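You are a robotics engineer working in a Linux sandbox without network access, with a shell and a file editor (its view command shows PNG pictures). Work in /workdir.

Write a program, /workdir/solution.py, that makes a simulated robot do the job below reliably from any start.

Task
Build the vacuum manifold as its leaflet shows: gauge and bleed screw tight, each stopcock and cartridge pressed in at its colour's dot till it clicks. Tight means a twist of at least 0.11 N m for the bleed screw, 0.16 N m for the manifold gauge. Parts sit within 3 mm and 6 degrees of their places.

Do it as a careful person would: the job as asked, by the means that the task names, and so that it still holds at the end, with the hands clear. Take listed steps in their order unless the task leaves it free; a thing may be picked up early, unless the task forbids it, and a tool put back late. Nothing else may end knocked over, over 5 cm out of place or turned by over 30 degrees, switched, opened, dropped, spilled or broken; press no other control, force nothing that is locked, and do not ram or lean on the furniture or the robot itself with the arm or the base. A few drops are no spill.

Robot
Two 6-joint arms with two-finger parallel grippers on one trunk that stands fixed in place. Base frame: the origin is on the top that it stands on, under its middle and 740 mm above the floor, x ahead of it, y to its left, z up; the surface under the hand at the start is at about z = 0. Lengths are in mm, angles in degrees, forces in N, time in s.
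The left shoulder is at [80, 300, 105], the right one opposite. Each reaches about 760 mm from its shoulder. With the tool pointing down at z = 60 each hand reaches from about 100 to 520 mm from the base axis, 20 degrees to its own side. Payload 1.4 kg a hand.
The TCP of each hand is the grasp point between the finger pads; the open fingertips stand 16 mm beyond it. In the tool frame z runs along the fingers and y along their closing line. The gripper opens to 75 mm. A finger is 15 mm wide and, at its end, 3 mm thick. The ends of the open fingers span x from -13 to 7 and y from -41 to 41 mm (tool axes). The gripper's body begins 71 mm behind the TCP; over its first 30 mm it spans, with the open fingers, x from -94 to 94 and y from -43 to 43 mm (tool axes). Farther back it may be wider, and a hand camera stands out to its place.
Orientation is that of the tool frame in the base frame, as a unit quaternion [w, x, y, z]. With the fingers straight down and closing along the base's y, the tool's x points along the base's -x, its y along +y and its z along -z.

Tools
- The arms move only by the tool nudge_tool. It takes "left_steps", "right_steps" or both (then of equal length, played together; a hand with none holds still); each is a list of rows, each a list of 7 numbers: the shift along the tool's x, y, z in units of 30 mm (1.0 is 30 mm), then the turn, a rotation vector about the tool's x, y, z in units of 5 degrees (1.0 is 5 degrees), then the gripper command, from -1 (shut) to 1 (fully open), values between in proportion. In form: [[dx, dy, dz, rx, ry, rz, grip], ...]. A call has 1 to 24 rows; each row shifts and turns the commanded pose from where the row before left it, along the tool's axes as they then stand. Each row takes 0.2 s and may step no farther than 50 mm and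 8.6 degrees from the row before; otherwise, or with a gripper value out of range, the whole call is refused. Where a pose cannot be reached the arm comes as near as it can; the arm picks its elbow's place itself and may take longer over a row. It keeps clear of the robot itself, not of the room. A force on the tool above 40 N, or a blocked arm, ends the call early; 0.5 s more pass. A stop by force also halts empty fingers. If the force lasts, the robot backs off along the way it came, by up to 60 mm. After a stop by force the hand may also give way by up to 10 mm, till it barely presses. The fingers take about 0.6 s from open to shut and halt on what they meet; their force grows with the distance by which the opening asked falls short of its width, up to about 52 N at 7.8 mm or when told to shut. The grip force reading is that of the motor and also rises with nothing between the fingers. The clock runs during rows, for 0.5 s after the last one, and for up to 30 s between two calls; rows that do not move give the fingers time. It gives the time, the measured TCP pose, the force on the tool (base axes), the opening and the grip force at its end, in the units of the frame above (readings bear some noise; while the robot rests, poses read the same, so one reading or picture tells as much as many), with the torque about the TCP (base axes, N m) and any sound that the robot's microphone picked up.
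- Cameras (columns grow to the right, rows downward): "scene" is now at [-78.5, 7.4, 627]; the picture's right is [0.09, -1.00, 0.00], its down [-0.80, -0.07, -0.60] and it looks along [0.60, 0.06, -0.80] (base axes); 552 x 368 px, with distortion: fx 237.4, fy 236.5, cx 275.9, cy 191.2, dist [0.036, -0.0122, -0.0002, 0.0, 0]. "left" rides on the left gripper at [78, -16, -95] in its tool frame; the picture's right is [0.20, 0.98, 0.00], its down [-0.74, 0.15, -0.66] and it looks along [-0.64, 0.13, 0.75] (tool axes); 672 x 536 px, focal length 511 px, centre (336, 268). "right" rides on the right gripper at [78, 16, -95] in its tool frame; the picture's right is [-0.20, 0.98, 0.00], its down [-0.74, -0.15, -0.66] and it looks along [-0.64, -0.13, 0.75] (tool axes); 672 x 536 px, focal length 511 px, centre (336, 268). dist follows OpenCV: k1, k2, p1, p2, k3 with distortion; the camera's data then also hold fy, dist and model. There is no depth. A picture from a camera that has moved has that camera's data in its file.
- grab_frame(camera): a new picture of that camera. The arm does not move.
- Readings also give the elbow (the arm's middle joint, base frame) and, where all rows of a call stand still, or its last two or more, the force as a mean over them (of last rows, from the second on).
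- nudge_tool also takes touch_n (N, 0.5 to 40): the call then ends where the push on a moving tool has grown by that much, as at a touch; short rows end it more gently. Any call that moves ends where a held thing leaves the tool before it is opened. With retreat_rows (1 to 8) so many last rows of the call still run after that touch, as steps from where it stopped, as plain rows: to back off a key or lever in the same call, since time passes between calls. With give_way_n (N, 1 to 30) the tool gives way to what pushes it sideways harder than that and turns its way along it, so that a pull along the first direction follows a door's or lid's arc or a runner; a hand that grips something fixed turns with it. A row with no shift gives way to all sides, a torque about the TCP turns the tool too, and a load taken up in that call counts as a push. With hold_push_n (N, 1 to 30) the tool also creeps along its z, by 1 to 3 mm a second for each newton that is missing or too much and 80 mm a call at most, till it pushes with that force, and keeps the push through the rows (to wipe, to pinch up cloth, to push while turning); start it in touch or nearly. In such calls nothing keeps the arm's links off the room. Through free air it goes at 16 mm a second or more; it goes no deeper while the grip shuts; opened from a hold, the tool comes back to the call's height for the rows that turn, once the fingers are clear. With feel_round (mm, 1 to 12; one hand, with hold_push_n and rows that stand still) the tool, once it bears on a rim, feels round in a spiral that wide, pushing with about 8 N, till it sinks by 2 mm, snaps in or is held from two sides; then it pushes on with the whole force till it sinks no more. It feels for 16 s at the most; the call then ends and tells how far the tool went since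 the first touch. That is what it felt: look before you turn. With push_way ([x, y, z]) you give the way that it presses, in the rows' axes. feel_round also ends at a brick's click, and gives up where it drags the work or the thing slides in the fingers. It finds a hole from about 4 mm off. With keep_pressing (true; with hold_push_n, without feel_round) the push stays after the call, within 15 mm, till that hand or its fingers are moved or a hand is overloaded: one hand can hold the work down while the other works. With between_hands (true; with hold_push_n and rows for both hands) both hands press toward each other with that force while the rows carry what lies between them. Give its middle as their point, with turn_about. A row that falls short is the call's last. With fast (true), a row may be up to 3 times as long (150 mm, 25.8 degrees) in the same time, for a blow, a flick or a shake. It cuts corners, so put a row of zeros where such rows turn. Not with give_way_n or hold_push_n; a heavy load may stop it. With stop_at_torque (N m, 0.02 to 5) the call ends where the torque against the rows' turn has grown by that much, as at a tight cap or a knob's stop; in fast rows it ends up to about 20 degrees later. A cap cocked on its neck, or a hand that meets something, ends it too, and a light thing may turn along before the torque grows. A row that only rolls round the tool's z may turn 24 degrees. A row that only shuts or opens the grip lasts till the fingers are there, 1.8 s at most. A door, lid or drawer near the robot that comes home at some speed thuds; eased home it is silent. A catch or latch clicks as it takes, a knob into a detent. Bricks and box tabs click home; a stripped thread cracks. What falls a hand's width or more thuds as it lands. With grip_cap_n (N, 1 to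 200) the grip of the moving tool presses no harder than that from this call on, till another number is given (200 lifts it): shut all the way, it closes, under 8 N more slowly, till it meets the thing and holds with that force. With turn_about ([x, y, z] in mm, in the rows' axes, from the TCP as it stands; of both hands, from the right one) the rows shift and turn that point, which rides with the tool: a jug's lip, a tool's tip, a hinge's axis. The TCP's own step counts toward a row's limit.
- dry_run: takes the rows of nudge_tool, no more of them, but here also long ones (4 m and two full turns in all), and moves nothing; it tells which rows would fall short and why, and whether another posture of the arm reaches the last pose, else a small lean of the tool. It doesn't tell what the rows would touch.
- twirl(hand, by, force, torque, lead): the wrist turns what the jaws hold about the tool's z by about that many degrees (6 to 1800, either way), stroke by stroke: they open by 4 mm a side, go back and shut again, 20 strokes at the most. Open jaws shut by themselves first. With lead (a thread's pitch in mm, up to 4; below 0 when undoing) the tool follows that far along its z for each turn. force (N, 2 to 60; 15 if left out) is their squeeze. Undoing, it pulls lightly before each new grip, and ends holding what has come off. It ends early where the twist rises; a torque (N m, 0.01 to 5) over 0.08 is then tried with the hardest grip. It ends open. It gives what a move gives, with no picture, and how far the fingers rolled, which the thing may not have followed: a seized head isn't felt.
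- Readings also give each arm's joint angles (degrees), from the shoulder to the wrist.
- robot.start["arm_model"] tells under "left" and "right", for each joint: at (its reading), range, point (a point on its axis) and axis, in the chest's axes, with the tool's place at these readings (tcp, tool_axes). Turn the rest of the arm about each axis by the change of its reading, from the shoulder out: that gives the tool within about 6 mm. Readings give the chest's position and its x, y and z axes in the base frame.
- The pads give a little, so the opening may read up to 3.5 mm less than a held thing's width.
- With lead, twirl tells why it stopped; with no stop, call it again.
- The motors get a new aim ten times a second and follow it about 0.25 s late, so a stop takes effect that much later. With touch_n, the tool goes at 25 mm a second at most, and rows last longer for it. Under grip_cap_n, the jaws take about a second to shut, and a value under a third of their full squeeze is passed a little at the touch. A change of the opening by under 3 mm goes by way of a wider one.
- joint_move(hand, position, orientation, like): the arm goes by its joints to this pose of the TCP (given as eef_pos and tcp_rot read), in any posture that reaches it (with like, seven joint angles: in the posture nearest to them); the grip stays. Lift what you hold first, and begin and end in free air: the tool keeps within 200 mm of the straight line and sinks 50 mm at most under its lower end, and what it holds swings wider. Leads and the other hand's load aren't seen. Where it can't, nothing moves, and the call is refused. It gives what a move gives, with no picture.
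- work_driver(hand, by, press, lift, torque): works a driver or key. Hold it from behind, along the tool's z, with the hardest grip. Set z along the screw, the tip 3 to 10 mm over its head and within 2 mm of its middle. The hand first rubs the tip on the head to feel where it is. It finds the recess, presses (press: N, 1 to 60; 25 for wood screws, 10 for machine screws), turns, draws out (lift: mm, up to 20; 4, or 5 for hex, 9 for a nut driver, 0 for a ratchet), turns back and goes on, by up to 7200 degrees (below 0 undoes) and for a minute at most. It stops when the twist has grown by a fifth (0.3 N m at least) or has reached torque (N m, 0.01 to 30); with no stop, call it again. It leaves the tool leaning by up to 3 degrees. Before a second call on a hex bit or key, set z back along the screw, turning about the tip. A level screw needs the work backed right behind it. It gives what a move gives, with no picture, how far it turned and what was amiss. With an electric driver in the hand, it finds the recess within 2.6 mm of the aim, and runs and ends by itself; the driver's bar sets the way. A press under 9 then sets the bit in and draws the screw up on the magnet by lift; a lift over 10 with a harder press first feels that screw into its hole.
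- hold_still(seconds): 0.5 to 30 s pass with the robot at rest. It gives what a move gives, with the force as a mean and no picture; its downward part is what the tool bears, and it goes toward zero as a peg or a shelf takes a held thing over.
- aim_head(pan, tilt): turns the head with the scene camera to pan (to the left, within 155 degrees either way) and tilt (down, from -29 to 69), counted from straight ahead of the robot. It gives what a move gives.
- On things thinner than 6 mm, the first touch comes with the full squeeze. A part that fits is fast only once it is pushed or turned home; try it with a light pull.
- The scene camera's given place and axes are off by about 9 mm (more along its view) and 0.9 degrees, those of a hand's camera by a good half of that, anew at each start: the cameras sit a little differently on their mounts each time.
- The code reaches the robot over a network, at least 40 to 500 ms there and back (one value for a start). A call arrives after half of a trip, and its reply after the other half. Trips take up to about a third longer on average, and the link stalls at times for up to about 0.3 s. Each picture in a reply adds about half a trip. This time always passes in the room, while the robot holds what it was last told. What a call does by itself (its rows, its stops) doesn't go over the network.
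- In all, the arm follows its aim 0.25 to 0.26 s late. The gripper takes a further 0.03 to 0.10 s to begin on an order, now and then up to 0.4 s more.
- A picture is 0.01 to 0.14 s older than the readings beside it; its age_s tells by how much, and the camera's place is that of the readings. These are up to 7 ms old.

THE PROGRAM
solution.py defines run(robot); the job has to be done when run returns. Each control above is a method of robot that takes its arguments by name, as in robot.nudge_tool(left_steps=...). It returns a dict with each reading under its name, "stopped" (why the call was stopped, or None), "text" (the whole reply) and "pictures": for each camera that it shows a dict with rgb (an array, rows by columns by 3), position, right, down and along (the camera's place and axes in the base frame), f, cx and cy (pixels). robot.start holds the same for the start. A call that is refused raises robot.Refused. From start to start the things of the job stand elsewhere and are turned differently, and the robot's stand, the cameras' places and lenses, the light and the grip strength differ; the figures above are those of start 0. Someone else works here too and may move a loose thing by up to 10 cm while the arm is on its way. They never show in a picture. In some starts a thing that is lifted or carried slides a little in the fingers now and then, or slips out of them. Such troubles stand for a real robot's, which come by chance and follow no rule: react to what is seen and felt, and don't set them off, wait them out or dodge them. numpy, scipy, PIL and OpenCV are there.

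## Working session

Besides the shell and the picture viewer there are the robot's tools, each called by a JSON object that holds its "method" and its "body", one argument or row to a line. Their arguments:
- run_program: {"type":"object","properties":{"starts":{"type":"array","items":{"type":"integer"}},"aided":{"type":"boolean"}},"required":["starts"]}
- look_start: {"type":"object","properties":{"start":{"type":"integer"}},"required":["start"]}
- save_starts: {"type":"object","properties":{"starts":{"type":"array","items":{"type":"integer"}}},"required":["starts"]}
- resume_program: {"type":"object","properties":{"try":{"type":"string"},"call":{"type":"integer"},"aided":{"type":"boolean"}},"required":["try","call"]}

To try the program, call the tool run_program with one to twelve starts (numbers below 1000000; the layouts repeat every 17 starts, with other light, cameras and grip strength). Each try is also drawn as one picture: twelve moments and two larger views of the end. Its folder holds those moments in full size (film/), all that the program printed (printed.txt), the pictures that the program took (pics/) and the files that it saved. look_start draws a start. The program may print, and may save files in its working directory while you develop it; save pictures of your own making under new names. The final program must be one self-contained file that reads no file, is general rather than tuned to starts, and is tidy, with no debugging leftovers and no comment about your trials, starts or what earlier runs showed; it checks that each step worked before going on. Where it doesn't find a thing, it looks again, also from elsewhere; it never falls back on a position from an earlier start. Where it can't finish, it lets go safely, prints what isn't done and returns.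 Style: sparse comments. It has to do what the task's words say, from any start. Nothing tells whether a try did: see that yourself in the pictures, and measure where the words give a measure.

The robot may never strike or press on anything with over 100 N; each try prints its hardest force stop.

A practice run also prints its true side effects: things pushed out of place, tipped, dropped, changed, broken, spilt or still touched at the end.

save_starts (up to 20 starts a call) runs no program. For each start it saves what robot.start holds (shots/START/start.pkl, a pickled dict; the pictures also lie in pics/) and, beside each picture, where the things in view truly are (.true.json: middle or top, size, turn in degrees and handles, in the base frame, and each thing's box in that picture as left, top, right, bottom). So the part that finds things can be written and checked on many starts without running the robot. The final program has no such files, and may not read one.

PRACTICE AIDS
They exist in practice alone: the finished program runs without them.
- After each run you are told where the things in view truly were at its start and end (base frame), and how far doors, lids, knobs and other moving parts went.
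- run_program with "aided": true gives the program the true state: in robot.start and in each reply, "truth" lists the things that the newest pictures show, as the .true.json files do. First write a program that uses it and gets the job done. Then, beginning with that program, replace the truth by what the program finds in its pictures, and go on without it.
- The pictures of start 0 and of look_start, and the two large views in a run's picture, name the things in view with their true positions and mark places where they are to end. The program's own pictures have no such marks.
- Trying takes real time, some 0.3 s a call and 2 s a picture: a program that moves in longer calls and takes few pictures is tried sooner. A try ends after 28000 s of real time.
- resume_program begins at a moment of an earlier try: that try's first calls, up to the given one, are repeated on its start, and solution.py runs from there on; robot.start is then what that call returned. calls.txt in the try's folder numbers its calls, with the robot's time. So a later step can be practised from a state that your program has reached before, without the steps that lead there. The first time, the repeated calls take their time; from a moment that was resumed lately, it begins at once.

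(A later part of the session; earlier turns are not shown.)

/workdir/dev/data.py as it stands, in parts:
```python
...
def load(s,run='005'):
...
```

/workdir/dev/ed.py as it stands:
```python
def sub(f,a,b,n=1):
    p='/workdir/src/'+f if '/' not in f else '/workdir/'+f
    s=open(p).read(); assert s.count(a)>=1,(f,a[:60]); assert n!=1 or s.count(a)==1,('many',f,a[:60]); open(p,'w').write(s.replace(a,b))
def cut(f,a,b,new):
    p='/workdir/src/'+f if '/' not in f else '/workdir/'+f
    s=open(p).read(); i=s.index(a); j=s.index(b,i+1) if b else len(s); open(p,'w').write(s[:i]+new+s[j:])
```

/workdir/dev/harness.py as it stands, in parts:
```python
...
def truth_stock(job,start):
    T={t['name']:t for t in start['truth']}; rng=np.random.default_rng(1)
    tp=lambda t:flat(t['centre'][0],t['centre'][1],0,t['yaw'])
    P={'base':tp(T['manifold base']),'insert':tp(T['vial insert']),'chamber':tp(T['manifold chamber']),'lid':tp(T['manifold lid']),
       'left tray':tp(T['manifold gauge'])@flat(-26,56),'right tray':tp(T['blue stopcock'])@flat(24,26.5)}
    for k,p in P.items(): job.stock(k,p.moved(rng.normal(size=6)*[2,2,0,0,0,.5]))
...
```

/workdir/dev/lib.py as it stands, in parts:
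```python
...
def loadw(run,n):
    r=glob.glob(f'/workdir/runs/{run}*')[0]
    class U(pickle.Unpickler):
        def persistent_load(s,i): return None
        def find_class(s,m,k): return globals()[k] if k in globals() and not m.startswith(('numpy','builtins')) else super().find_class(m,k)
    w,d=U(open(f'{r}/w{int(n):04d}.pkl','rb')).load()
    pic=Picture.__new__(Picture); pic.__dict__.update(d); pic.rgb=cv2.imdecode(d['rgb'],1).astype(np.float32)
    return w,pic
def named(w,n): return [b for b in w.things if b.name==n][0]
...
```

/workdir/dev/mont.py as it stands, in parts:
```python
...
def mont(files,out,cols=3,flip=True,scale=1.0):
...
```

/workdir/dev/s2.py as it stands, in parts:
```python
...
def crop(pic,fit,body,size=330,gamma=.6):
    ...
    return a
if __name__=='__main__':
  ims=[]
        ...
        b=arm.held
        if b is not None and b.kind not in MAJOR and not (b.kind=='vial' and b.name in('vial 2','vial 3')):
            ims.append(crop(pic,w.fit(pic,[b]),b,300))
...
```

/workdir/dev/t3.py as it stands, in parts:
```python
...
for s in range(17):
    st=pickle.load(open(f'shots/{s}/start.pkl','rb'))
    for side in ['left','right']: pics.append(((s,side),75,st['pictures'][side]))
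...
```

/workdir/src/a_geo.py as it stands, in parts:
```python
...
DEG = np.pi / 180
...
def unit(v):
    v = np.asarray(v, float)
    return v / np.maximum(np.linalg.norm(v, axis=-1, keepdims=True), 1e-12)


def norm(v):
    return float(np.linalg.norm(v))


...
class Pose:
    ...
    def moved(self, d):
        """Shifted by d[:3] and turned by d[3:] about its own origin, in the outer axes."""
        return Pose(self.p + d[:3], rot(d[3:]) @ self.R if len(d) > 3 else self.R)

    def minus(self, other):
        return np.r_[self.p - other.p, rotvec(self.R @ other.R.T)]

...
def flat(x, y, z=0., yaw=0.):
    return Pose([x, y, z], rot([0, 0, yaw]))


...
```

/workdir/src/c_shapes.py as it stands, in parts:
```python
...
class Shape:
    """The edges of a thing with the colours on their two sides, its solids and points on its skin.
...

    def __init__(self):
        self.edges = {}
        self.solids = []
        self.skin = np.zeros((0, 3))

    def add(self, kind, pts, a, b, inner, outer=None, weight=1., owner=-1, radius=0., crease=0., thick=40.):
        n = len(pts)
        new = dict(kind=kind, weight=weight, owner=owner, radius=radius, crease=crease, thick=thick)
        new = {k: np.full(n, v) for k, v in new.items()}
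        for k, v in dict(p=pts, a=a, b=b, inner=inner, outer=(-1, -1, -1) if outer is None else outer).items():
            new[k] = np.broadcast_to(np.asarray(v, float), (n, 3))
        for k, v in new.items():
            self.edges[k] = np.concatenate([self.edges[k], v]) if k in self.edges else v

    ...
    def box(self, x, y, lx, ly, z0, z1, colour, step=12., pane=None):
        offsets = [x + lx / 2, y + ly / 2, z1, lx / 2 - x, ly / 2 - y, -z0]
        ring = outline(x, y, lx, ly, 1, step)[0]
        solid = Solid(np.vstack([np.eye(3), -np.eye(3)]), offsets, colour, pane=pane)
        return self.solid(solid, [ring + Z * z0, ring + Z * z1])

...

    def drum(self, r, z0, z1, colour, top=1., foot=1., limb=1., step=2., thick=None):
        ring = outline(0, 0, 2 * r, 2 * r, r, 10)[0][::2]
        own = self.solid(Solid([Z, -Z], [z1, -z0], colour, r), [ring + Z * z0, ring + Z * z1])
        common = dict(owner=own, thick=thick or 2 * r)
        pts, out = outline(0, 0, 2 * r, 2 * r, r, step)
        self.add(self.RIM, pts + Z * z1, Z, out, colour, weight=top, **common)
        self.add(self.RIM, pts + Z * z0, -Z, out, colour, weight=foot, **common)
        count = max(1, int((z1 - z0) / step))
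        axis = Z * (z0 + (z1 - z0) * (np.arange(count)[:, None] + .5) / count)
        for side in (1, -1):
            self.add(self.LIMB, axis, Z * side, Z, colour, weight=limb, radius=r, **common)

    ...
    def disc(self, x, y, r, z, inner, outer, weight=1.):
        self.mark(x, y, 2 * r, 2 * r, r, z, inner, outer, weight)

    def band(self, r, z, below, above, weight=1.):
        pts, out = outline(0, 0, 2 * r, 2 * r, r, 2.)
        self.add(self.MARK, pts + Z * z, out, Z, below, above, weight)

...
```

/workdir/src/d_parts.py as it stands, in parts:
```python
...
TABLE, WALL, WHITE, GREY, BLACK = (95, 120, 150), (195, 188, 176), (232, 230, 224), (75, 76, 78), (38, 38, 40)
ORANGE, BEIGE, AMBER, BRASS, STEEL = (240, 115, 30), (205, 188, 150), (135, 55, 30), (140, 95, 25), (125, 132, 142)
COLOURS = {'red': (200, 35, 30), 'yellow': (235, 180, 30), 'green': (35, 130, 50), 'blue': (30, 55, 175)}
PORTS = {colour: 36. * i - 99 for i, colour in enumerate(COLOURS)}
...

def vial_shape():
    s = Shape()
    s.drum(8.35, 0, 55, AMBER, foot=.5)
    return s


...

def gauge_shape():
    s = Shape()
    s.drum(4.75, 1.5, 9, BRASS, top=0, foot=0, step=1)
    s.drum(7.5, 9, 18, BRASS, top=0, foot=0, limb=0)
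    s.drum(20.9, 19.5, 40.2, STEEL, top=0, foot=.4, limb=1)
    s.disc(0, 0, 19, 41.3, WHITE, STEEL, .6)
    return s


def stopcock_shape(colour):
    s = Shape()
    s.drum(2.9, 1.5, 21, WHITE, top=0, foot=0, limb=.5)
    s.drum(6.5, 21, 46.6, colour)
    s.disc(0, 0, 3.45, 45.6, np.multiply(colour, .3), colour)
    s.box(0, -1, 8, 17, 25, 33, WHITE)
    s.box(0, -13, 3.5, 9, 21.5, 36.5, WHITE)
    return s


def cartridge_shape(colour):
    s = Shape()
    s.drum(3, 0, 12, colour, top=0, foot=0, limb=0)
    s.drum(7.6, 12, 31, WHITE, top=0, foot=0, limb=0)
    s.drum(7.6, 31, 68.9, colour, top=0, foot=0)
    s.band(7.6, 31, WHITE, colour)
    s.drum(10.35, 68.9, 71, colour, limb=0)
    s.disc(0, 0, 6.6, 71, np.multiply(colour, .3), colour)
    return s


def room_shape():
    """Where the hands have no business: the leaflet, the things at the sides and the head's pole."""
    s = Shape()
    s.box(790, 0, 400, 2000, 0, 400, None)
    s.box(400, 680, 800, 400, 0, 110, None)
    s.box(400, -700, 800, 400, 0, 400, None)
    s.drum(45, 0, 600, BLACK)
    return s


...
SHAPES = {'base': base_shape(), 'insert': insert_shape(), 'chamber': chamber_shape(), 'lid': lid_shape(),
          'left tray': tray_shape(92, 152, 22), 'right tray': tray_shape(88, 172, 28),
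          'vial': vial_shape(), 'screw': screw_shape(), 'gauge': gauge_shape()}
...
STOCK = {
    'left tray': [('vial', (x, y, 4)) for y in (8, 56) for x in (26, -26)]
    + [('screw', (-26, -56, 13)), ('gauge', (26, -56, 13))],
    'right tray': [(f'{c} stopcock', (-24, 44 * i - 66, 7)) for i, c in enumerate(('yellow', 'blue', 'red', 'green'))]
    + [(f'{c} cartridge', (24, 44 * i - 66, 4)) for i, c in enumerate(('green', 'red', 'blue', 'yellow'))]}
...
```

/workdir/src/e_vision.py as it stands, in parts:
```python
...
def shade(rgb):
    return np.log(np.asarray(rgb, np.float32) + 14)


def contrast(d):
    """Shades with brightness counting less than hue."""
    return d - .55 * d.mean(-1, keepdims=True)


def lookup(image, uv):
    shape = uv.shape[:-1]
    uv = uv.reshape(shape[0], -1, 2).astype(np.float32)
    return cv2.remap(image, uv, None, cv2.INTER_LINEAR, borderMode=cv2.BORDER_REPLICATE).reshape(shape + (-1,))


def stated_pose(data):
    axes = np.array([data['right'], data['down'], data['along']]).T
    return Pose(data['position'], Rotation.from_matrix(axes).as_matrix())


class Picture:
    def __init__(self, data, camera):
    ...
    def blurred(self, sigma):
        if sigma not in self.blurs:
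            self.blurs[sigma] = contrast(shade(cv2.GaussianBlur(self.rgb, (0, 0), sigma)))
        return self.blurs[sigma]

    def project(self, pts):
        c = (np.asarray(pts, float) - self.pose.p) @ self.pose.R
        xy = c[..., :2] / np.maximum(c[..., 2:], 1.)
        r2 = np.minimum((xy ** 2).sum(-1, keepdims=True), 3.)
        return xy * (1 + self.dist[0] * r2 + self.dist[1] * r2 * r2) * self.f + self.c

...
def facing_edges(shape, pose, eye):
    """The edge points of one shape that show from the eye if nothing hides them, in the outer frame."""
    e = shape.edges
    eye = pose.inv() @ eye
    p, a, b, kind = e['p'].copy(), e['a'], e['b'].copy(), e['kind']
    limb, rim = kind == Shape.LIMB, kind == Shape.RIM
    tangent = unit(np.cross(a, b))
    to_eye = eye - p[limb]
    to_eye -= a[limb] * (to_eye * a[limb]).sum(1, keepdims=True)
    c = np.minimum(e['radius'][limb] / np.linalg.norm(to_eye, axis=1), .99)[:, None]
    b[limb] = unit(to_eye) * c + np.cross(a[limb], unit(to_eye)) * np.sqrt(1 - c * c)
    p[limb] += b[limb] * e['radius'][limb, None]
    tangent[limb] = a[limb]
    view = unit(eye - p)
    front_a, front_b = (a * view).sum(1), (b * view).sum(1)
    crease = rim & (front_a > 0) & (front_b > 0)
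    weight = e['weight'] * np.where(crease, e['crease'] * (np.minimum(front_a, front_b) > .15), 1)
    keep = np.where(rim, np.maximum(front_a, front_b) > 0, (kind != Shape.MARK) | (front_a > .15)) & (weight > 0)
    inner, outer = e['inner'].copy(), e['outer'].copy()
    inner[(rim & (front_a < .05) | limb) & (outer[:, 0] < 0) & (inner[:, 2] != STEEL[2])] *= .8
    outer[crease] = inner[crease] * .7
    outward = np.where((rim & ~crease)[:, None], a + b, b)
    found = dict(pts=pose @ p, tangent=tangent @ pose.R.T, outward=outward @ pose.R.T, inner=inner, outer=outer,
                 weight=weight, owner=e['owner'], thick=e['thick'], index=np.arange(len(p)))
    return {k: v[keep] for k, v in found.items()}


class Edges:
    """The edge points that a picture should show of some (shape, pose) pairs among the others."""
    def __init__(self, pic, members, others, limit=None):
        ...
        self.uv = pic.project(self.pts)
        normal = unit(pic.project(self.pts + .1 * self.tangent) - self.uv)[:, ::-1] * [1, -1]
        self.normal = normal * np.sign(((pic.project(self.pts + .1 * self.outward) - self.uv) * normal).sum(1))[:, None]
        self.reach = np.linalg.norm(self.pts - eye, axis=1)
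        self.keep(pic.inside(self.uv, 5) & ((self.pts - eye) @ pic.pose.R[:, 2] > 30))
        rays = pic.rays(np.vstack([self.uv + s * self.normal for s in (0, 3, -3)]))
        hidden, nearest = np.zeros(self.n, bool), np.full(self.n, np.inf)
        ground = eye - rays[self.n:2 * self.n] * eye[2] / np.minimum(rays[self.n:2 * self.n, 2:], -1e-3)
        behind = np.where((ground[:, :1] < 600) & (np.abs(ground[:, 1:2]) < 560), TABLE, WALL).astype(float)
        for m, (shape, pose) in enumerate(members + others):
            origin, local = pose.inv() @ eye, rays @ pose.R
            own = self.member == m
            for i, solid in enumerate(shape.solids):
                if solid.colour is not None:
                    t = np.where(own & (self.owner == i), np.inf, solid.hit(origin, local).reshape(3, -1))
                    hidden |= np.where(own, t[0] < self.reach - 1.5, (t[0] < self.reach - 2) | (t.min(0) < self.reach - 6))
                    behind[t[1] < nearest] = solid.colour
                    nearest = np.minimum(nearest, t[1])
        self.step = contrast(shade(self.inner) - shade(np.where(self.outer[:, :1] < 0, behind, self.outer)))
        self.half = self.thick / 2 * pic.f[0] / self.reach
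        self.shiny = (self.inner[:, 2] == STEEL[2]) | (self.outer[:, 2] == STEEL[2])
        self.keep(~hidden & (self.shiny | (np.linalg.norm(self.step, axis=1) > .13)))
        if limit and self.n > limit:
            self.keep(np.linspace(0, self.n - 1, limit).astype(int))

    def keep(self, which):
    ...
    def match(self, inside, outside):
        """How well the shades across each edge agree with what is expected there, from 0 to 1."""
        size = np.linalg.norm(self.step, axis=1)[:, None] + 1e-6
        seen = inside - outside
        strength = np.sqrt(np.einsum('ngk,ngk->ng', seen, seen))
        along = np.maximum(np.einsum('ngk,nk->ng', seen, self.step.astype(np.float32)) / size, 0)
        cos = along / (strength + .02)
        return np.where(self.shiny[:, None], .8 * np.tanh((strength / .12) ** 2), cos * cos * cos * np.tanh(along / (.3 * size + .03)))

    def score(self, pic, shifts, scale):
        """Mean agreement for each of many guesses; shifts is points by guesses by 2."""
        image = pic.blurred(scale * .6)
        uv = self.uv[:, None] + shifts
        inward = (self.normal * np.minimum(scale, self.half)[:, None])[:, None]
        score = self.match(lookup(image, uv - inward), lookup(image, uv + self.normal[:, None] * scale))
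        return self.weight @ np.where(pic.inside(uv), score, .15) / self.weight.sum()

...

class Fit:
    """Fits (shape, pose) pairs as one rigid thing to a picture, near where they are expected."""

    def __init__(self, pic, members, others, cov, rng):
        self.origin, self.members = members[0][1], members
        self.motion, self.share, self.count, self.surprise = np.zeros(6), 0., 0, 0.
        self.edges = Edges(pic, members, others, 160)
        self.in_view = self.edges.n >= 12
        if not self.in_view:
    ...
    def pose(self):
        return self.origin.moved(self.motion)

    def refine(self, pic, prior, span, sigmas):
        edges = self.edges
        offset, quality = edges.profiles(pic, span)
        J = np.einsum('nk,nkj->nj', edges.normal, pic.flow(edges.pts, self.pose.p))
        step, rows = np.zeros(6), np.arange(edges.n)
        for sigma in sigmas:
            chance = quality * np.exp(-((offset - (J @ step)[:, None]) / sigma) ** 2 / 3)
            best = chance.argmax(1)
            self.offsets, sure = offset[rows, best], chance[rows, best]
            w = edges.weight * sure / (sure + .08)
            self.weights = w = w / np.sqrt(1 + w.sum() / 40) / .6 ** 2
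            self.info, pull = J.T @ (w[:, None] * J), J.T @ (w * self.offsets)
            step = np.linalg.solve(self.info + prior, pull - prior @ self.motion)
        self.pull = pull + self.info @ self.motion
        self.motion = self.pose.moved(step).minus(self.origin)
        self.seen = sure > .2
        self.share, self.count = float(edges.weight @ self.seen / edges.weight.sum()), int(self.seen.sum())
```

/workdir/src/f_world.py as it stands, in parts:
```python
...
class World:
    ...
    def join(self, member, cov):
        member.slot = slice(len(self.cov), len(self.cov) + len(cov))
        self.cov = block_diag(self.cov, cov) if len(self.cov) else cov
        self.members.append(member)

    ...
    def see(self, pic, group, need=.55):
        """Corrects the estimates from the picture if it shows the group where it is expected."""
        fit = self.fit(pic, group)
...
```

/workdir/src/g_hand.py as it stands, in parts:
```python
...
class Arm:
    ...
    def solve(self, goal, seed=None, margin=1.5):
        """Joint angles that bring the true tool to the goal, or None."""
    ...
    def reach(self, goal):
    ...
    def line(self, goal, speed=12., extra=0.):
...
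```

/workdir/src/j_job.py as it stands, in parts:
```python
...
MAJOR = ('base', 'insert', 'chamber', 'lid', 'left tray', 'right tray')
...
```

View /workdir/v/a.png

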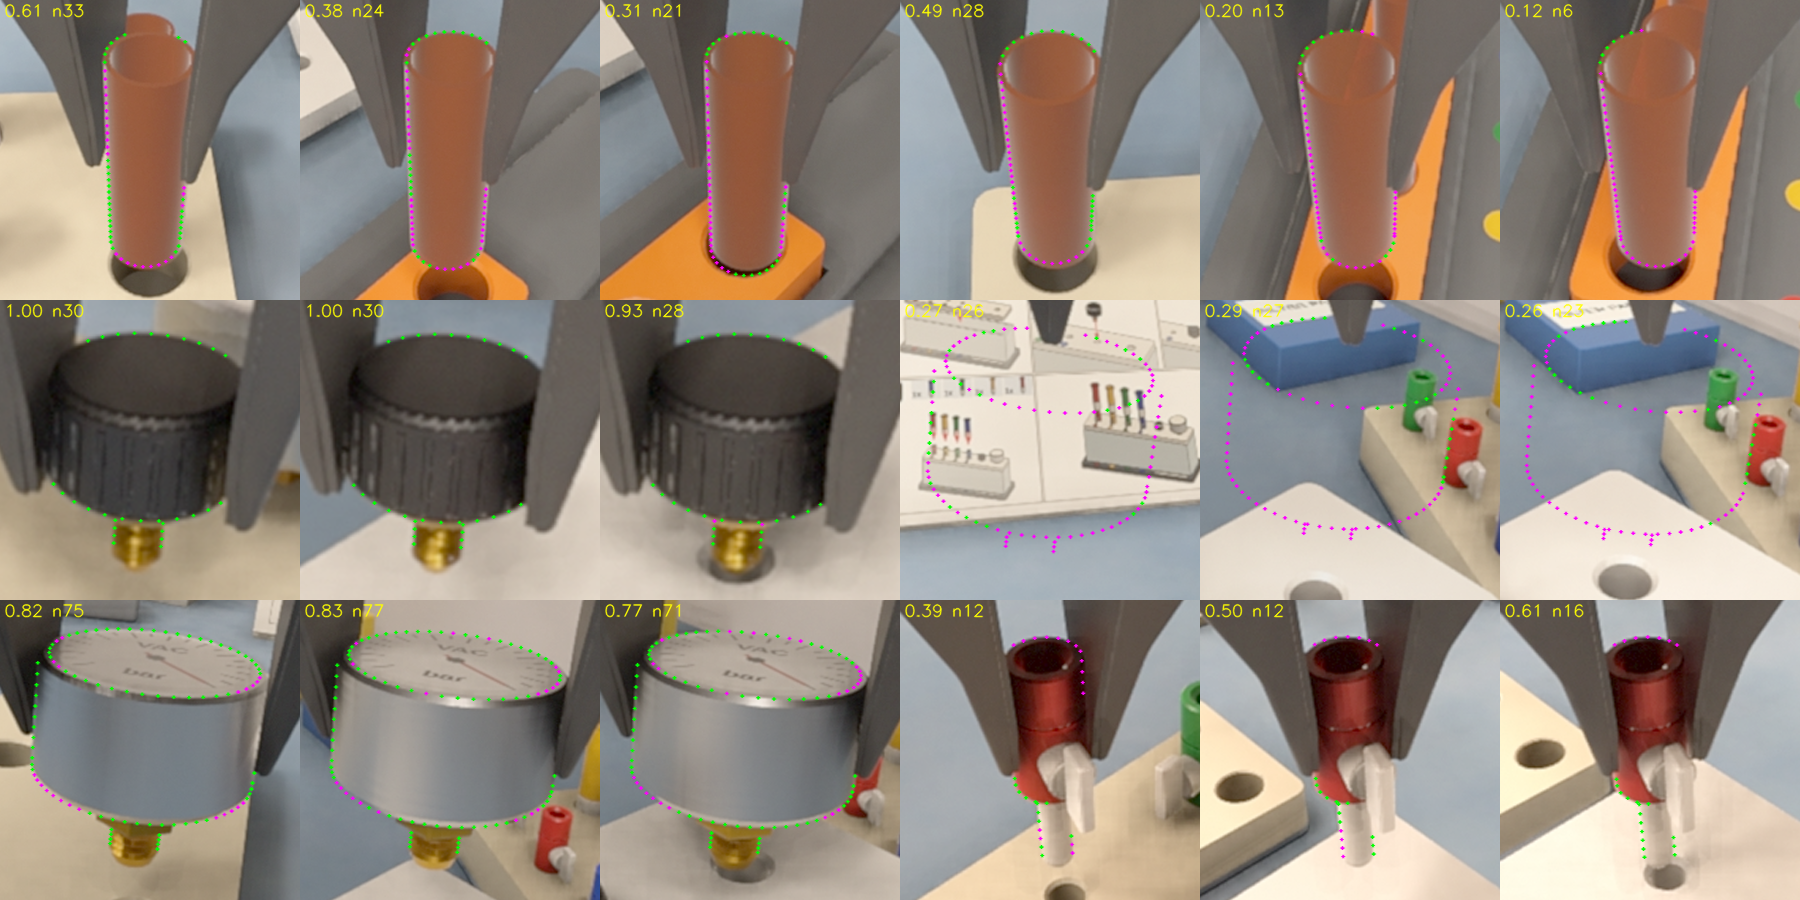

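```bash
cd /workdir; python - <<'E'
import sys; sys.path.insert(0,'dev')
from ed import *
sub('c_shapes.py','''    def __init__(self):
        self.edges = {}
''','''    def __init__(self, shiny=False):
        self.shiny = shiny
        self.edges = {}
''')
sub('c_shapes.py','''crease=crease, thick=thick)
        new =''','''crease=crease, thick=thick, shiny=self.shiny)
        new =''')
sub('c_shapes.py','''    def drum(self''','''    def block(self, centre, size, colour, step=2.):
        half = np.diag(size) / 2
        own = self.box(*centre[:2], *size[:2], centre[2] - size[2] / 2, centre[2] + size[2] / 2, colour, 3)
        for k, i, j in itertools.product(range(3), (1, -1), (1, -1)):
            a, b, count = i * half[k - 1], j * half[k - 2], int(size[k] / step)
            pts = centre + a + b + np.outer(np.linspace(-1, 1, count + 2)[1:-1], half[k])
            self.add(self.RIM, pts, unit(a), unit(b), colour, owner=own, thick=min(size))

    def drum(self''')
sub('d_parts.py','''def vial_shape():
    s = Shape()
    s.drum(8.35, 0, 55, AMBER, foot=.5)''','''def vial_shape():
    s = Shape(shiny=True)
    s.drum(8.35, 0, 55, AMBER)''')
sub('d_parts.py','''def gauge_shape():
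    s = Shape()''','''def gauge_shape():
    s = Shape(shiny=True)''')
cut('d_parts.py','def stopcock_shape','def room_shape','''def stopcock_shape(colour):
    s = Shape()
    s.drum(2.7, 1.5, 21, IVORY, top=0, foot=0, limb=.5)
    s.drum(6.5, 21, 46.6, colour, step=1.5)
    s.disc(0, 0, 3.45, 45.6, np.multiply(colour, .3), colour, .3)
    s.box(0, -.5, 9.5, 17, 24.5, 33.5, IVORY, 3)
    s.block(np.array([0, -13, 29]), (3, 8, 16), IVORY)
    return s


def cartridge_shape(colour):
    s = Shape()
    s.drum(2.8, .5, 9, WHITE, top=0, foot=0, limb=.5, step=1.5)
    s.drum(7.6, 10.5, 31, WHITE, top=0, foot=.5, limb=.7)
    s.drum(7.6, 31, 68.9, colour, top=0, foot=0, step=3)
    s.band(7.6, 31, WHITE, colour)
    s.drum(10.35, 68.9, 71, colour, foot=.5, limb=0)
    s.disc(0, 0, 6.6, 71, np.multiply(colour, .3), colour, .5)
    return s


''')
sub('d_parts.py',"COLOURS = {","IVORY = (205, 198, 192)\nCOLOURS = {")
sub('e_vision.py',"(outer[:, 0] < 0) & (inner[:, 2] != STEEL[2])] *= .8","(outer[:, 0] < 0)] *= .8")
sub('e_vision.py',"weight=weight, owner=e['owner'], thick=e['thick'], index=np.arange(len(p)))","weight=weight, owner=e['owner'], thick=e['thick'], shiny=e['shiny'])")
cut('e_vision.py',"        self.step = contrast(shade(self.inner)","        if limit and self.n > limit","""        step = contrast(shade(self.inner) - shade(np.where(self.outer[:, :1] < 0, behind, self.outer)))
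        self.hue_only = np.clip(2.5 * np.linalg.norm(step - step.mean(1, keepdims=True), axis=1) - 1, 0, .8)
        self.step = step - self.hue_only[:, None] * step.mean(1, keepdims=True)
        self.half = self.thick / 2 * pic.f[0] / self.reach
        shadowed = (behind == BLACK).all(1) & (nearest < self.reach + 20) & (self.outer[:, 0] < 0)
        self.keep(~hidden & ~shadowed & (self.shiny | (np.linalg.norm(step, axis=1) > .13)))
""")
cut('e_vision.py',"        size = np.linalg.norm(self.step","    def score","""        size = np.linalg.norm(self.step, axis=1)[:, None].astype(np.float32) + 1e-6
        seen = inside - outside
        square, total = np.einsum('ngk,ngk->ng', seen, seen), seen[..., 0] + seen[..., 1] + seen[..., 2]
        keep = 1 - self.hue_only[:, None].astype(np.float32)
        step = (self.step - self.hue_only[:, None] * self.step.mean(1, keepdims=True)).astype(np.float32)
        along = np.maximum(np.einsum('ngk,nk->ng', seen, step) / size, 0)
        cos = along / (np.sqrt(np.maximum(square - (1 - keep * keep) * total * total / 3, 0)) + .02)
        quality = cos * cos * cos * np.tanh(along / (.3 * size + .03))
        quality[self.shiny] = .6 * np.tanh(square[self.shiny] / .1 ** 2) + .3 * quality[self.shiny]
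        return quality

""")
E
cat > dev/s1.py <<'E'
import sys; sys.path.insert(0,'/workdir/dev')
from lib import *
import os,collections
res=collections.defaultdict(list); neg=collections.defaultdict(list); rng=np.random.default_rng(0)
def both(k,w,pic,b):
    fit=w.fit(pic,[b])
    if fit.in_view and fit.edges.n>20: res[k].append((round(fit.share,2),fit.count,fit.surprise))
    keep=b.local; a=rng.uniform(0,6.3); d=b.parent.pose.R.T@np.array([np.cos(a),np.sin(a),0])*24 if b.parent else np.array([np.cos(a),np.sin(a),0])*24
    b.local=b.local.moved(d); fit=w.fit(pic,[b],np.array([1.5,1.5,1.5,1,1,1])); b.local=keep
    if fit.in_view and fit.edges.n>20: neg[k].append(fit.share)
for run in sys.argv[1:]:
  for f in sorted(glob.glob(f'/workdir/runs/{run}*/w*.pkl')):
    n=int(f[-8:-4]); w,pic=loadw(run,n)
    if run=='007' and n>257: continue
    arm=pic.camera.parent
    if run=='009' and n>476:
        b=named(w,'red stopcock')
        if n<490 : b.local=b.local@flat(0,0,0,69)
        else: b.local=flat(*b.local.p,70)
    for a in w.arms:
        if a.held is not None: both(a.held.kind+(' held' if a is arm else ' other'),w,pic,a.held)
    if n%3==0:
      for b in w.things:
        if b is not w.arms[0].held and b is not w.arms[1].held and norm(b.pose.p-arm.pose.p)<(190 if b.kind in MAJOR else 90):
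            both(b.kind.split()[-1],w,pic,b)
for k,v in sorted(res.items()):
    v=np.array(v); print('%-19s n%3d share'%(k,len(v)),np.percentile(v[:,0],[0,10,25,50]),'count',np.percentile(v[:,1],[0,50]),'sur %.0f'%v[:,2].max(),'neg',np.percentile(neg[k] or [0],[50,90,100]))
E
python dev/s1.py 007 009; sed -i "s/if b is not None and b.kind not in MAJOR and/if b is not None and not(run=='007' and n>257) and b.kind not in MAJOR and/" dev/s2.py; python dev/s2.py 007 009
```

```text
base                n 18 share [0.49 0.61 0.76 0.9 ] count [23.  45.5] sur 19 neg [0.14 0.48 0.48]
cartridge           n  5 share [0.62 0.65 0.69 0.79] count [26. 40.] sur 2 neg [0.07 0.19 0.2 ]
chamber             n  3 share [0. 0. 0. 0.] count [0. 0.] sur 2 neg [0.47 0.75 0.78]
chamber held        n  3 share [0.63 0.64 0.66 0.68] count [137. 154.] sur 4 neg [0.55 0.78 0.84]
chamber other       n  1 share [0.84 0.84 0.84 0.84] count [250. 250.] sur 10 neg [0.73 0.73 0.73]
gauge               n 11 share [0.71 0.85 0.92 0.95] count [21. 87.] sur 15 neg [0.18 0.27 0.38]
gauge held          n  3 share [0.74 0.75 0.77 0.8 ] count [64. 69.] sur 8 neg [0.34 0.46 0.49]
insert              n  4 share [0.67 0.74 0.83 0.9 ] count [15. 46.] sur 10 neg [0.12 0.31 0.39]
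insert held         n  3 share [0.79 0.8  0.81 0.84] count [47. 53.] sur 1 neg [0.2  0.39 0.44]
lid                 n 20 share [0.49 0.8  0.85 0.93] count [ 18. 103.] sur 16 neg [0.32 0.56 0.69]
lid held            n  3 share [0.9  0.91 0.93 0.96] count [114. 123.] sur 2 neg [0.5  0.57 0.58]
lid other           n  1 share [0.3 0.3 0.3 0.3] count [43. 43.] sur 29 neg [0.37 0.37 0.37]
red cartridge held  n  3 share [0.5  0.51 0.53 0.56] count [32. 42.] sur 5 neg [0.1  0.21 0.24]
red stopcock held   n  3 share [0.45 0.46 0.48 0.51] count [18. 22.] sur 15 neg [0.16 0.26 0.28]
screw               n 10 share [0.89 0.91 0.92 0.98] count [22.  35.5] sur 9 neg [0.07 0.22 0.23]
screw held          n  3 share [1. 1. 1. 1.] count [30. 30.] sur 5 neg [0.26 0.32 0.33]
stopcock            n  6 share [0.67 0.68 0.69 0.75] count [31. 52.] sur 11 neg [0.12 0.25 0.31]
tray                n 15 share [0.83 0.84 0.85 0.88] count [29. 50.] sur 5 neg [0.5  0.7  0.77]
vial                n 13 share [0.89 0.91 0.92 0.94] count [34. 49.] sur 11 neg [0.53 0.63 0.67]
vial held           n 12 share [0.63 0.87 0.92 0.96] count [29. 43.] sur 31 neg [0.38 0.56 0.62]
```

View /workdir/v/a.png

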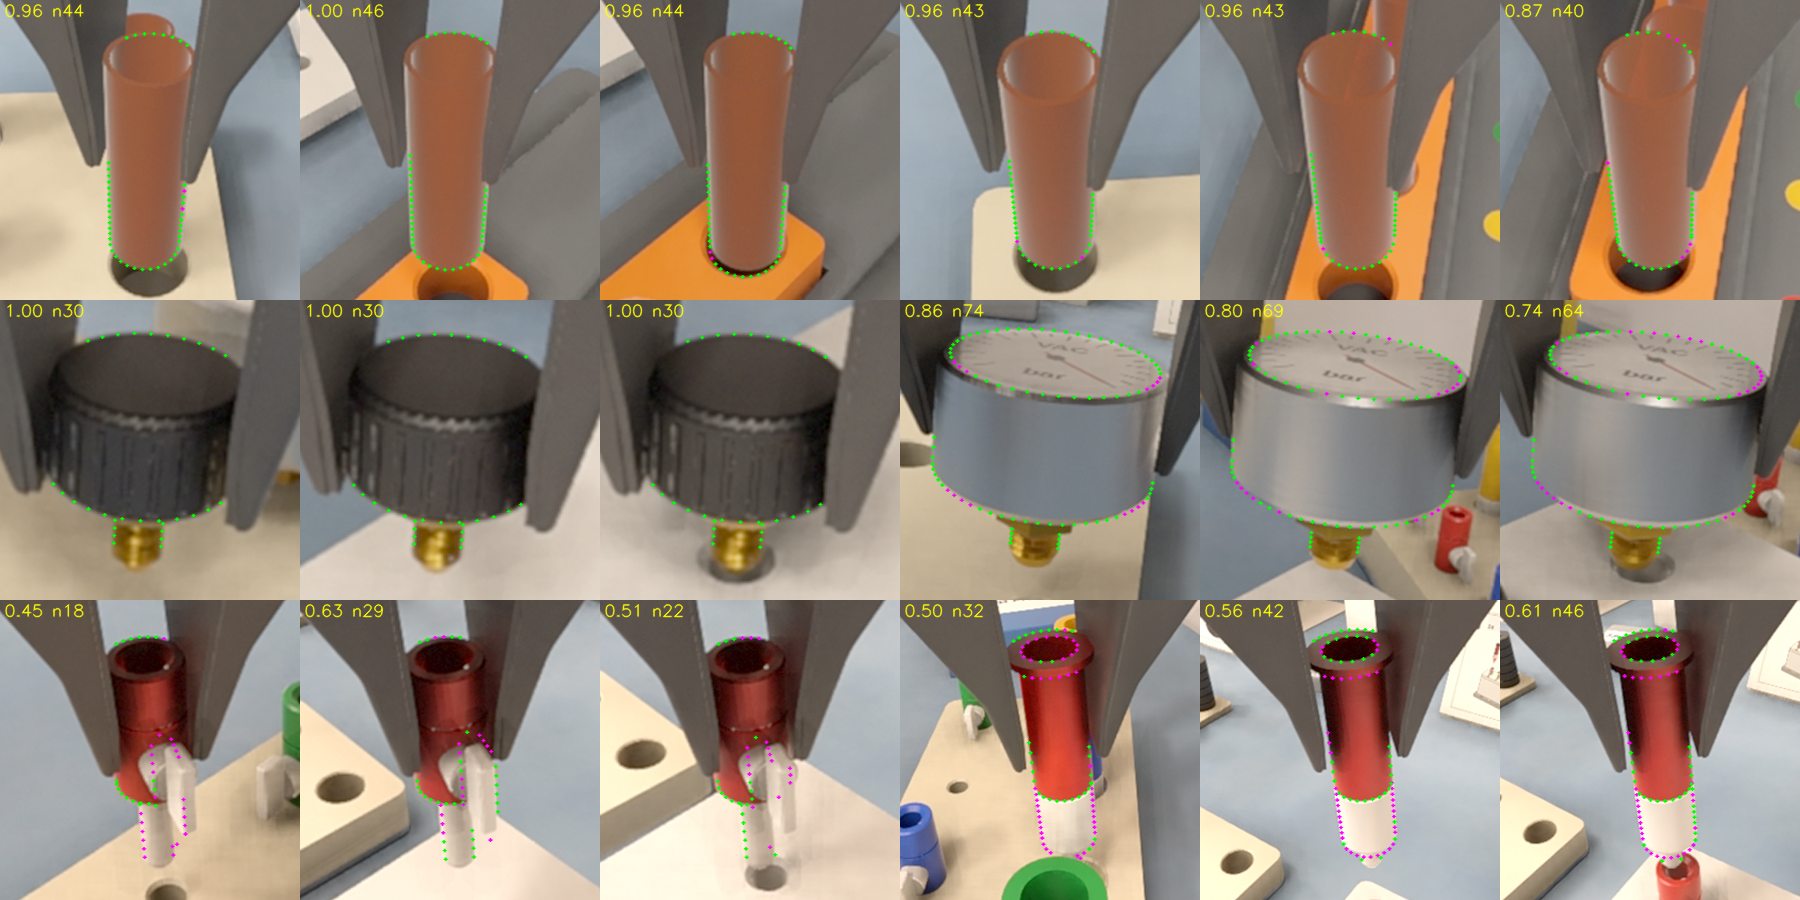

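```bash
cd /workdir; python - <<'E'
import sys; sys.path.insert(0,'dev')
from ed import *
sub('c_shapes.py','''    def __init__(self, shiny=False):
        self.shiny = shiny
''','''    def __init__(self):
''')
sub('c_shapes.py',"thick=thick, shiny=self.shiny)","thick=thick)")
sub('d_parts.py',"Shape(shiny=True)","Shape()",0)
sub('d_parts.py',"IVORY = (205, 198, 192)\n","IVORY, DIAL = (215, 208, 200), (200, 195, 190)\nSHINY = (AMBER, STEEL, IVORY, DIAL)\n")
sub('d_parts.py',"s.disc(0, 0, 19, 41.3, WHITE, STEEL, .6)","s.disc(0, 0, 19, 41.3, DIAL, STEEL, .6)")
sub('d_parts.py',"s.drum(2.8, .5, 9, WHITE,","s.drum(2.8, .5, 9, IVORY,")
sub('d_parts.py',"s.drum(7.6, 10.5, 31, WHITE,","s.drum(7.6, 10.5, 31, IVORY,")
sub('d_parts.py',"s.drum(10.35, 68.9, 71, colour, foot=.5, limb=0)","s.drum(10.35, 68.9, 71, colour, foot=0, limb=0)")
sub('e_vision.py',"shiny=e['shiny'])","shiny=(e['inner'][:, None] == SHINY).all(2).any(1))")
sub('e_vision.py',"(ground[:, :1] < 600) & (np.abs(ground[:, 1:2]) < 560)","(ground[:, :1] < 620) & (ground[:, 1:2] > -500)")
sub('e_vision.py',"""        self.share, self.count = float(edges.weight @ self.seen / edges.weight.sum()), int(self.seen.sum())""",
"""        self.share, self.count = float(edges.weight @ self.seen / edges.weight.sum()), int(self.seen.sum())
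        ways = unit(J[:, :2]) * np.sqrt(edges.weight)[:, None]
        found, due = (v.T @ v + 1.5 * np.eye(2) for v in (ways[self.seen], ways))
        self.share = min(self.share, 1.4 * np.linalg.eigvals(np.linalg.solve(due, found)).real.min())""")
E
cat > dev/s3.py <<'E'
import sys; sys.path.insert(0,'/workdir/dev')
from s2 import *
from scipy.optimize import minimize
cases=[]
for n,names in ((472,('red','green')),(474,('red','blue')),(476,('blue',)),(479,('red','green')),(482,('red',)),(498,('red',)),(503,('blue','yellow'))):
    w,pic=loadw('009',n); 
    b=named(w,'red stopcock')
    if 476<n<490 : b.local=b.local@flat(0,0,0,69)
    elif n>=490: b.local=flat(*b.local.p,70)
    for c in names:
        b=named(w,c+' stopcock'); w.see(pic,[b],.3); pic.pose=pic.camera.pose
        cases.append((w,pic,b,b.pose,pic.pose))
def shape(p):
    s=Shape(); s.block(np.array([0,(p[0]+p[1])/2,(p[2]+p[3])/2]),(p[4],p[1]-p[0],p[3]-p[2]),IVORY,1.); return s
def cost(p):
    t=0
    for w,pic,b,pose,cam in cases:
        pic.pose=cam; e=facing_edges(shape(p),pose,cam.p); uv=pic.project(e['pts']); n=unit(pic.project(e['pts']+.1*e['tangent'])-uv)[:,::-1]*[1,-1]
        im=pic.blurred(1.2); t-=np.tanh(np.linalg.norm(lookup(im,uv+1.5*n)-lookup(im,uv-1.5*n),axis=-1)/.08).mean()
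    return t
best=min((minimize(cost,np.array([-17,-10,21,35,3.])+np.random.default_rng(i).normal(size=5)*[1,1,1,1,.2],method='Powell',options=dict(maxfev=250),bounds=[(-20,-14),(-12,-7),(18,25),(31,38),(2,4)]) for i in range(4)),key=lambda r:r.fun)
print(best.x,best.fun)
ims=[]
for w,pic,b,pose,cam in cases:
    pic.pose=cam
    class F: share=count=0; edges=Edges(pic,[(shape(best.x),pose)],[])
    ims.append(crop(pic,F,b,330))
mont(ims[:10],'v/a.png',5,False)
E
python dev/s3.py
```

```text
[-16.56  -9.9   24.25  34.21   3.54] -8.595109/workdir/dev/s3.py:21: OptimizeWarning: Initial guess is not within the specified bounds
  best=min((minimize(cost,np.array([-17,-10,21,35,3.])+np.random.default_rng(i).normal(size=5)*[1,1,1,1,.2],method='Powell',options=dict(maxfev=250),bounds=[(-20,-14),(-12,-7),(18,25),(31,38),(2,4)]) for i in range(4)),key=lambda r:r.fun)
```

View /workdir/v/a.png

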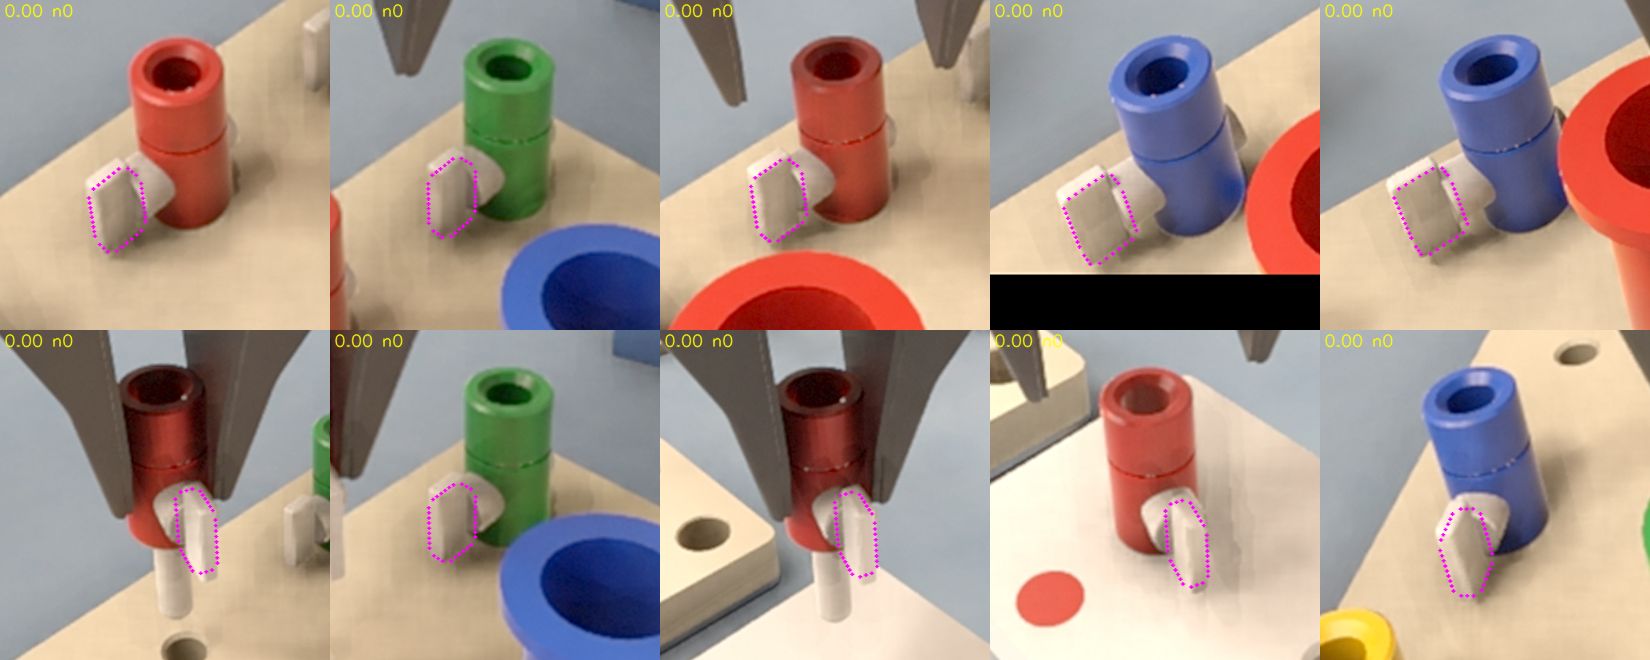

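```bash
cd /workdir; python - <<'E'
import sys; sys.path.insert(0,'dev')
from ed import *
sub('d_parts.py',"s.box(0, -.5, 9.5, 17, 24.5, 33.5, IVORY, 3)","s.box(0, -1, 8.6, 18, 25, 33.5, IVORY, 3)")
sub('d_parts.py',"s.block(np.array([0, -13, 29]), (3, 8, 16), IVORY)","s.block(np.array([0, -13.5, 29.3]), (3.2, 7, 11.6), IVORY)")
sub('e_vision.py','''class Fit:''','''def hunt(pic, members, others, middle, half, yaws, step):
    """Likely places on the table, best first, for (shape, pose) pairs; each yaw stands for 30 degrees."""
    size = max(np.linalg.norm((pose @ shape.skin)[:, :2], axis=1).max() for shape, pose in members)
    cells = np.ceil(np.divide(half, 70)).astype(int)
    spans = [(np.arange(n) - (n - 1) / 2) * 2 * h / n for h, n in zip(half, cells)]
    extent = [*np.divide(half, cells), 15.]
    counts = [int(2 * extent[0] / step) + 1, int(2 * extent[1] / step) + 1, int(30 * DEG * size / step / 1.3) + 1]
    grid = np.array(list(itertools.product(*((np.arange(n) - (n - 1) / 2) * 2 * e / n for e, n in zip(extent, counts)))))
    turn, shift = np.exp(1j * DEG * grid[:, 2]), grid[:, 0] + 1j * grid[:, 1]
    found = []
    for dx, dy, yaw in itertools.product(*spans, yaws):
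        x, y = middle[0] + dx, middle[1] + dy
        edges = Edges(pic, [(shape, flat(x, y, 0, yaw) @ pose) for shape, pose in members], others, 64)
        if edges.n < 20:
            continue
        plan = np.outer(edges.pts[:, 0] - x + 1j * (edges.pts[:, 1] - y), turn) + shift
        pts = np.stack([plan.real + x, plan.imag + y, np.broadcast_to(edges.pts[:, 2:], plan.shape)], -1)
        scale = min((1.5, 2.5, 4.5, 8), key=lambda s: abs(s - .8 * step * pic.f[0] / edges.reach.mean()))
        scores = edges.score(pic, pic.project(pts) - edges.uv[:, None], scale)
        gx, gy, gyaw = grid[scores.argmax()]
        found.append((scores.max(), flat(x + gx, y + gy, 0, yaw + gyaw)))
    return [pose for _, pose in sorted(found, key=lambda pair: -pair[0])]


class Fit:''')
E
cat > dev/s4.py <<'E'
import sys; sys.path.insert(0,'/workdir/dev')
from lib import *
def truth_poses(T):
    T={t['name']:t for t in T}
    tp=lambda t:flat(t['centre'][0],t['centre'][1],0,t['yaw'])
    return {'base':tp(T['manifold base']),'insert':tp(T['vial insert']),'chamber':tp(T['manifold chamber']),'lid':tp(T['manifold lid']),
       'left tray':tp(T['manifold gauge'])@flat(-26,56),'right tray':tp(T['blue stopcock'])@flat(24,26.5)}
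if __name__=='__main__':
  rng=np.random.default_rng(0)
  for s in eval(sys.argv[1]):
    st=pickle.load(open(f'shots/{s}/start.pkl','rb')); d=st['pictures']['scene']
    P=truth_poses(json.load(open(f'shots/{s}/pics/000_scene.true.json'))['things'])
    class C: pose=stated_pose(d)
    pic=Picture(d,C); line=[]
    for k,p in P.items():
        t=time.time()
        members=[(SHAPES[k],Pose())]+[(SHAPES[a],Pose(b)) for a,b in STOCK.get(k,())]
        mid,half={'left tray':((340,240),(210,210)),'right tray':((360,-240),(210,210))}.get(k,((330,0),(280,210)))
        c=hunt(pic,members,[],mid,half,range(-165,0,30),6 if k=='chamber' else 10)
        fits=[Fit(pic,[(a,q@b) for a,b in members],[],np.diag([7,7,5,.7,.7,4.])**2,rng) for q in c[:6]]
        ok=[norm(f.pose.minus(p)[:2])<35 and abs(f.pose.minus(p)[5])<8 for f in fits]
        b=int(np.argmax([f.share for f in fits]))
        line.append('%s%s %d %.2f/%.2f %.0fs'%(k[:6],'' if ok[b] else ' WRONG',ok.index(True) if any(ok) else -1,fits[b].share,max([f.share for f,o in zip(fits,ok) if not o]+[0]),time.time()-t))
    print(s,' | '.join(line),flush=True)
E
(OMP_NUM_THREADS=1 python dev/s4.py "range(0,17,2)" > v/o1.txt & OMP_NUM_THREADS=1 python dev/s4.py "range(1,17,2)" > v/o2.txt; wait); cat v/o1.txt v/o2.txt
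```

```text
0 base 0 0.97/0.40 3s | insert 0 0.96/0.28 2s | chambe WRONG -1 0.44/0.44 10s | lid 0 0.75/0.12 3s | left t 0 0.98/0.59 3s | right  0 0.82/0.24 5s
2 base 0 0.96/0.40 3s | insert 0 0.99/0.00 2s | chambe WRONG 1 0.44/0.44 10s | lid 0 0.93/0.22 3s | left t 0 0.99/0.75 2s | right  0 0.85/0.19 4s
4 base 0 0.93/0.40 2s | insert 0 0.94/0.00 1s | chambe WRONG 1 0.46/0.46 8s | lid 0 0.70/0.23 2s | left t 0 0.98/0.64 2s | right  0 0.89/0.28 4s
6 base 0 0.78/0.32 2s | insert 0 1.00/0.00 1s | chambe WRONG -1 0.41/0.41 9s | lid 0 0.80/0.27 2s | left t 0 0.97/0.65 2s | right  0 0.84/0.25 4s
8 base 0 0.95/0.39 3s | insert 0 0.99/0.31 2s | chambe WRONG -1 0.48/0.48 8s | lid 0 0.76/0.10 2s | left t 0 0.98/0.64 2s | right  0 0.85/0.23 4s
10 base 0 0.95/0.21 2s | insert 0 0.98/0.36 1s | chambe 2 0.53/0.51 8s | lid 0 0.90/0.18 2s | left t 0 0.98/0.58 2s | right  0 0.87/0.24 4s
12 base 0 0.96/0.37 2s | insert 0 1.00/0.47 1s | chambe 0 0.75/0.42 9s | lid 0 0.95/0.17 3s | left t 0 0.97/0.72 2s | right  0 0.88/0.27 4s
14 base 0 0.95/0.41 2s | insert 0 0.99/0.00 1s | chambe 0 0.56/0.44 8s | lid 0 0.82/0.59 2s | left t 0 0.99/0.61 2s | right  0 0.87/0.25 4s
16 base 0 0.98/0.19 2s | insert 0 1.00/0.29 1s | chambe 5 0.70/0.50 8s | lid 0 0.95/0.15 3s | left t 0 0.99/0.63 2s | right  0 0.87/0.23 5s
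1 base 0 0.90/0.19 3s | insert 0 0.97/0.44 2s | chambe WRONG -1 0.40/0.40 10s | lid 0 0.77/0.14 3s | left t 0 0.99/0.66 3s | right  0 0.87/0.25 5s
3 base 0 0.93/0.37 3s | insert 0 1.00/0.31 2s | chambe WRONG -1 0.42/0.42 9s | lid 0 0.87/0.22 2s | left t 0 0.99/0.55 2s | right  0 0.89/0.18 4s
5 base 0 0.94/0.23 2s | insert 0 1.00/0.41 1s | chambe 1 0.66/0.60 8s | lid 0 0.90/0.16 2s | left t 0 0.96/0.69 2s | right  0 0.87/0.22 4s
7 base 0 0.95/0.20 2s | insert 0 1.00/0.00 2s | chambe 0 0.58/0.41 9s | lid 0 0.91/0.22 3s | left t 0 0.98/0.60 2s | right  0 0.87/0.00 4s
9 base 0 0.82/0.27 2s | insert 0 0.92/0.00 2s | chambe 1 0.66/0.45 8s | lid 0 0.88/0.21 2s | left t 0 0.97/0.62 2s | right  0 0.86/0.30 4s
11 base 0 0.86/0.49 2s | insert 0 0.95/0.49 2s | chambe WRONG -1 0.39/0.39 9s | lid 0 0.93/0.23 2s | left t 0 0.98/0.71 3s | right  0 0.89/0.22 4s
13 base 0 0.92/0.41 3s | insert 0 1.00/0.60 1s | chambe WRONG -1 0.47/0.47 8s | lid 0 0.92/0.39 2s | left t 0 0.98/0.72 2s | right  0 0.85/0.24 3s
15 base 0 0.84/0.47 2s | insert 0 0.79/0.52 2s | chambe WRONG -1 0.38/0.38 7s | lid 0 0.86/0.30 2s | left t 0 0.97/0.65 2s | right  0 0.82/0.20 4s
```

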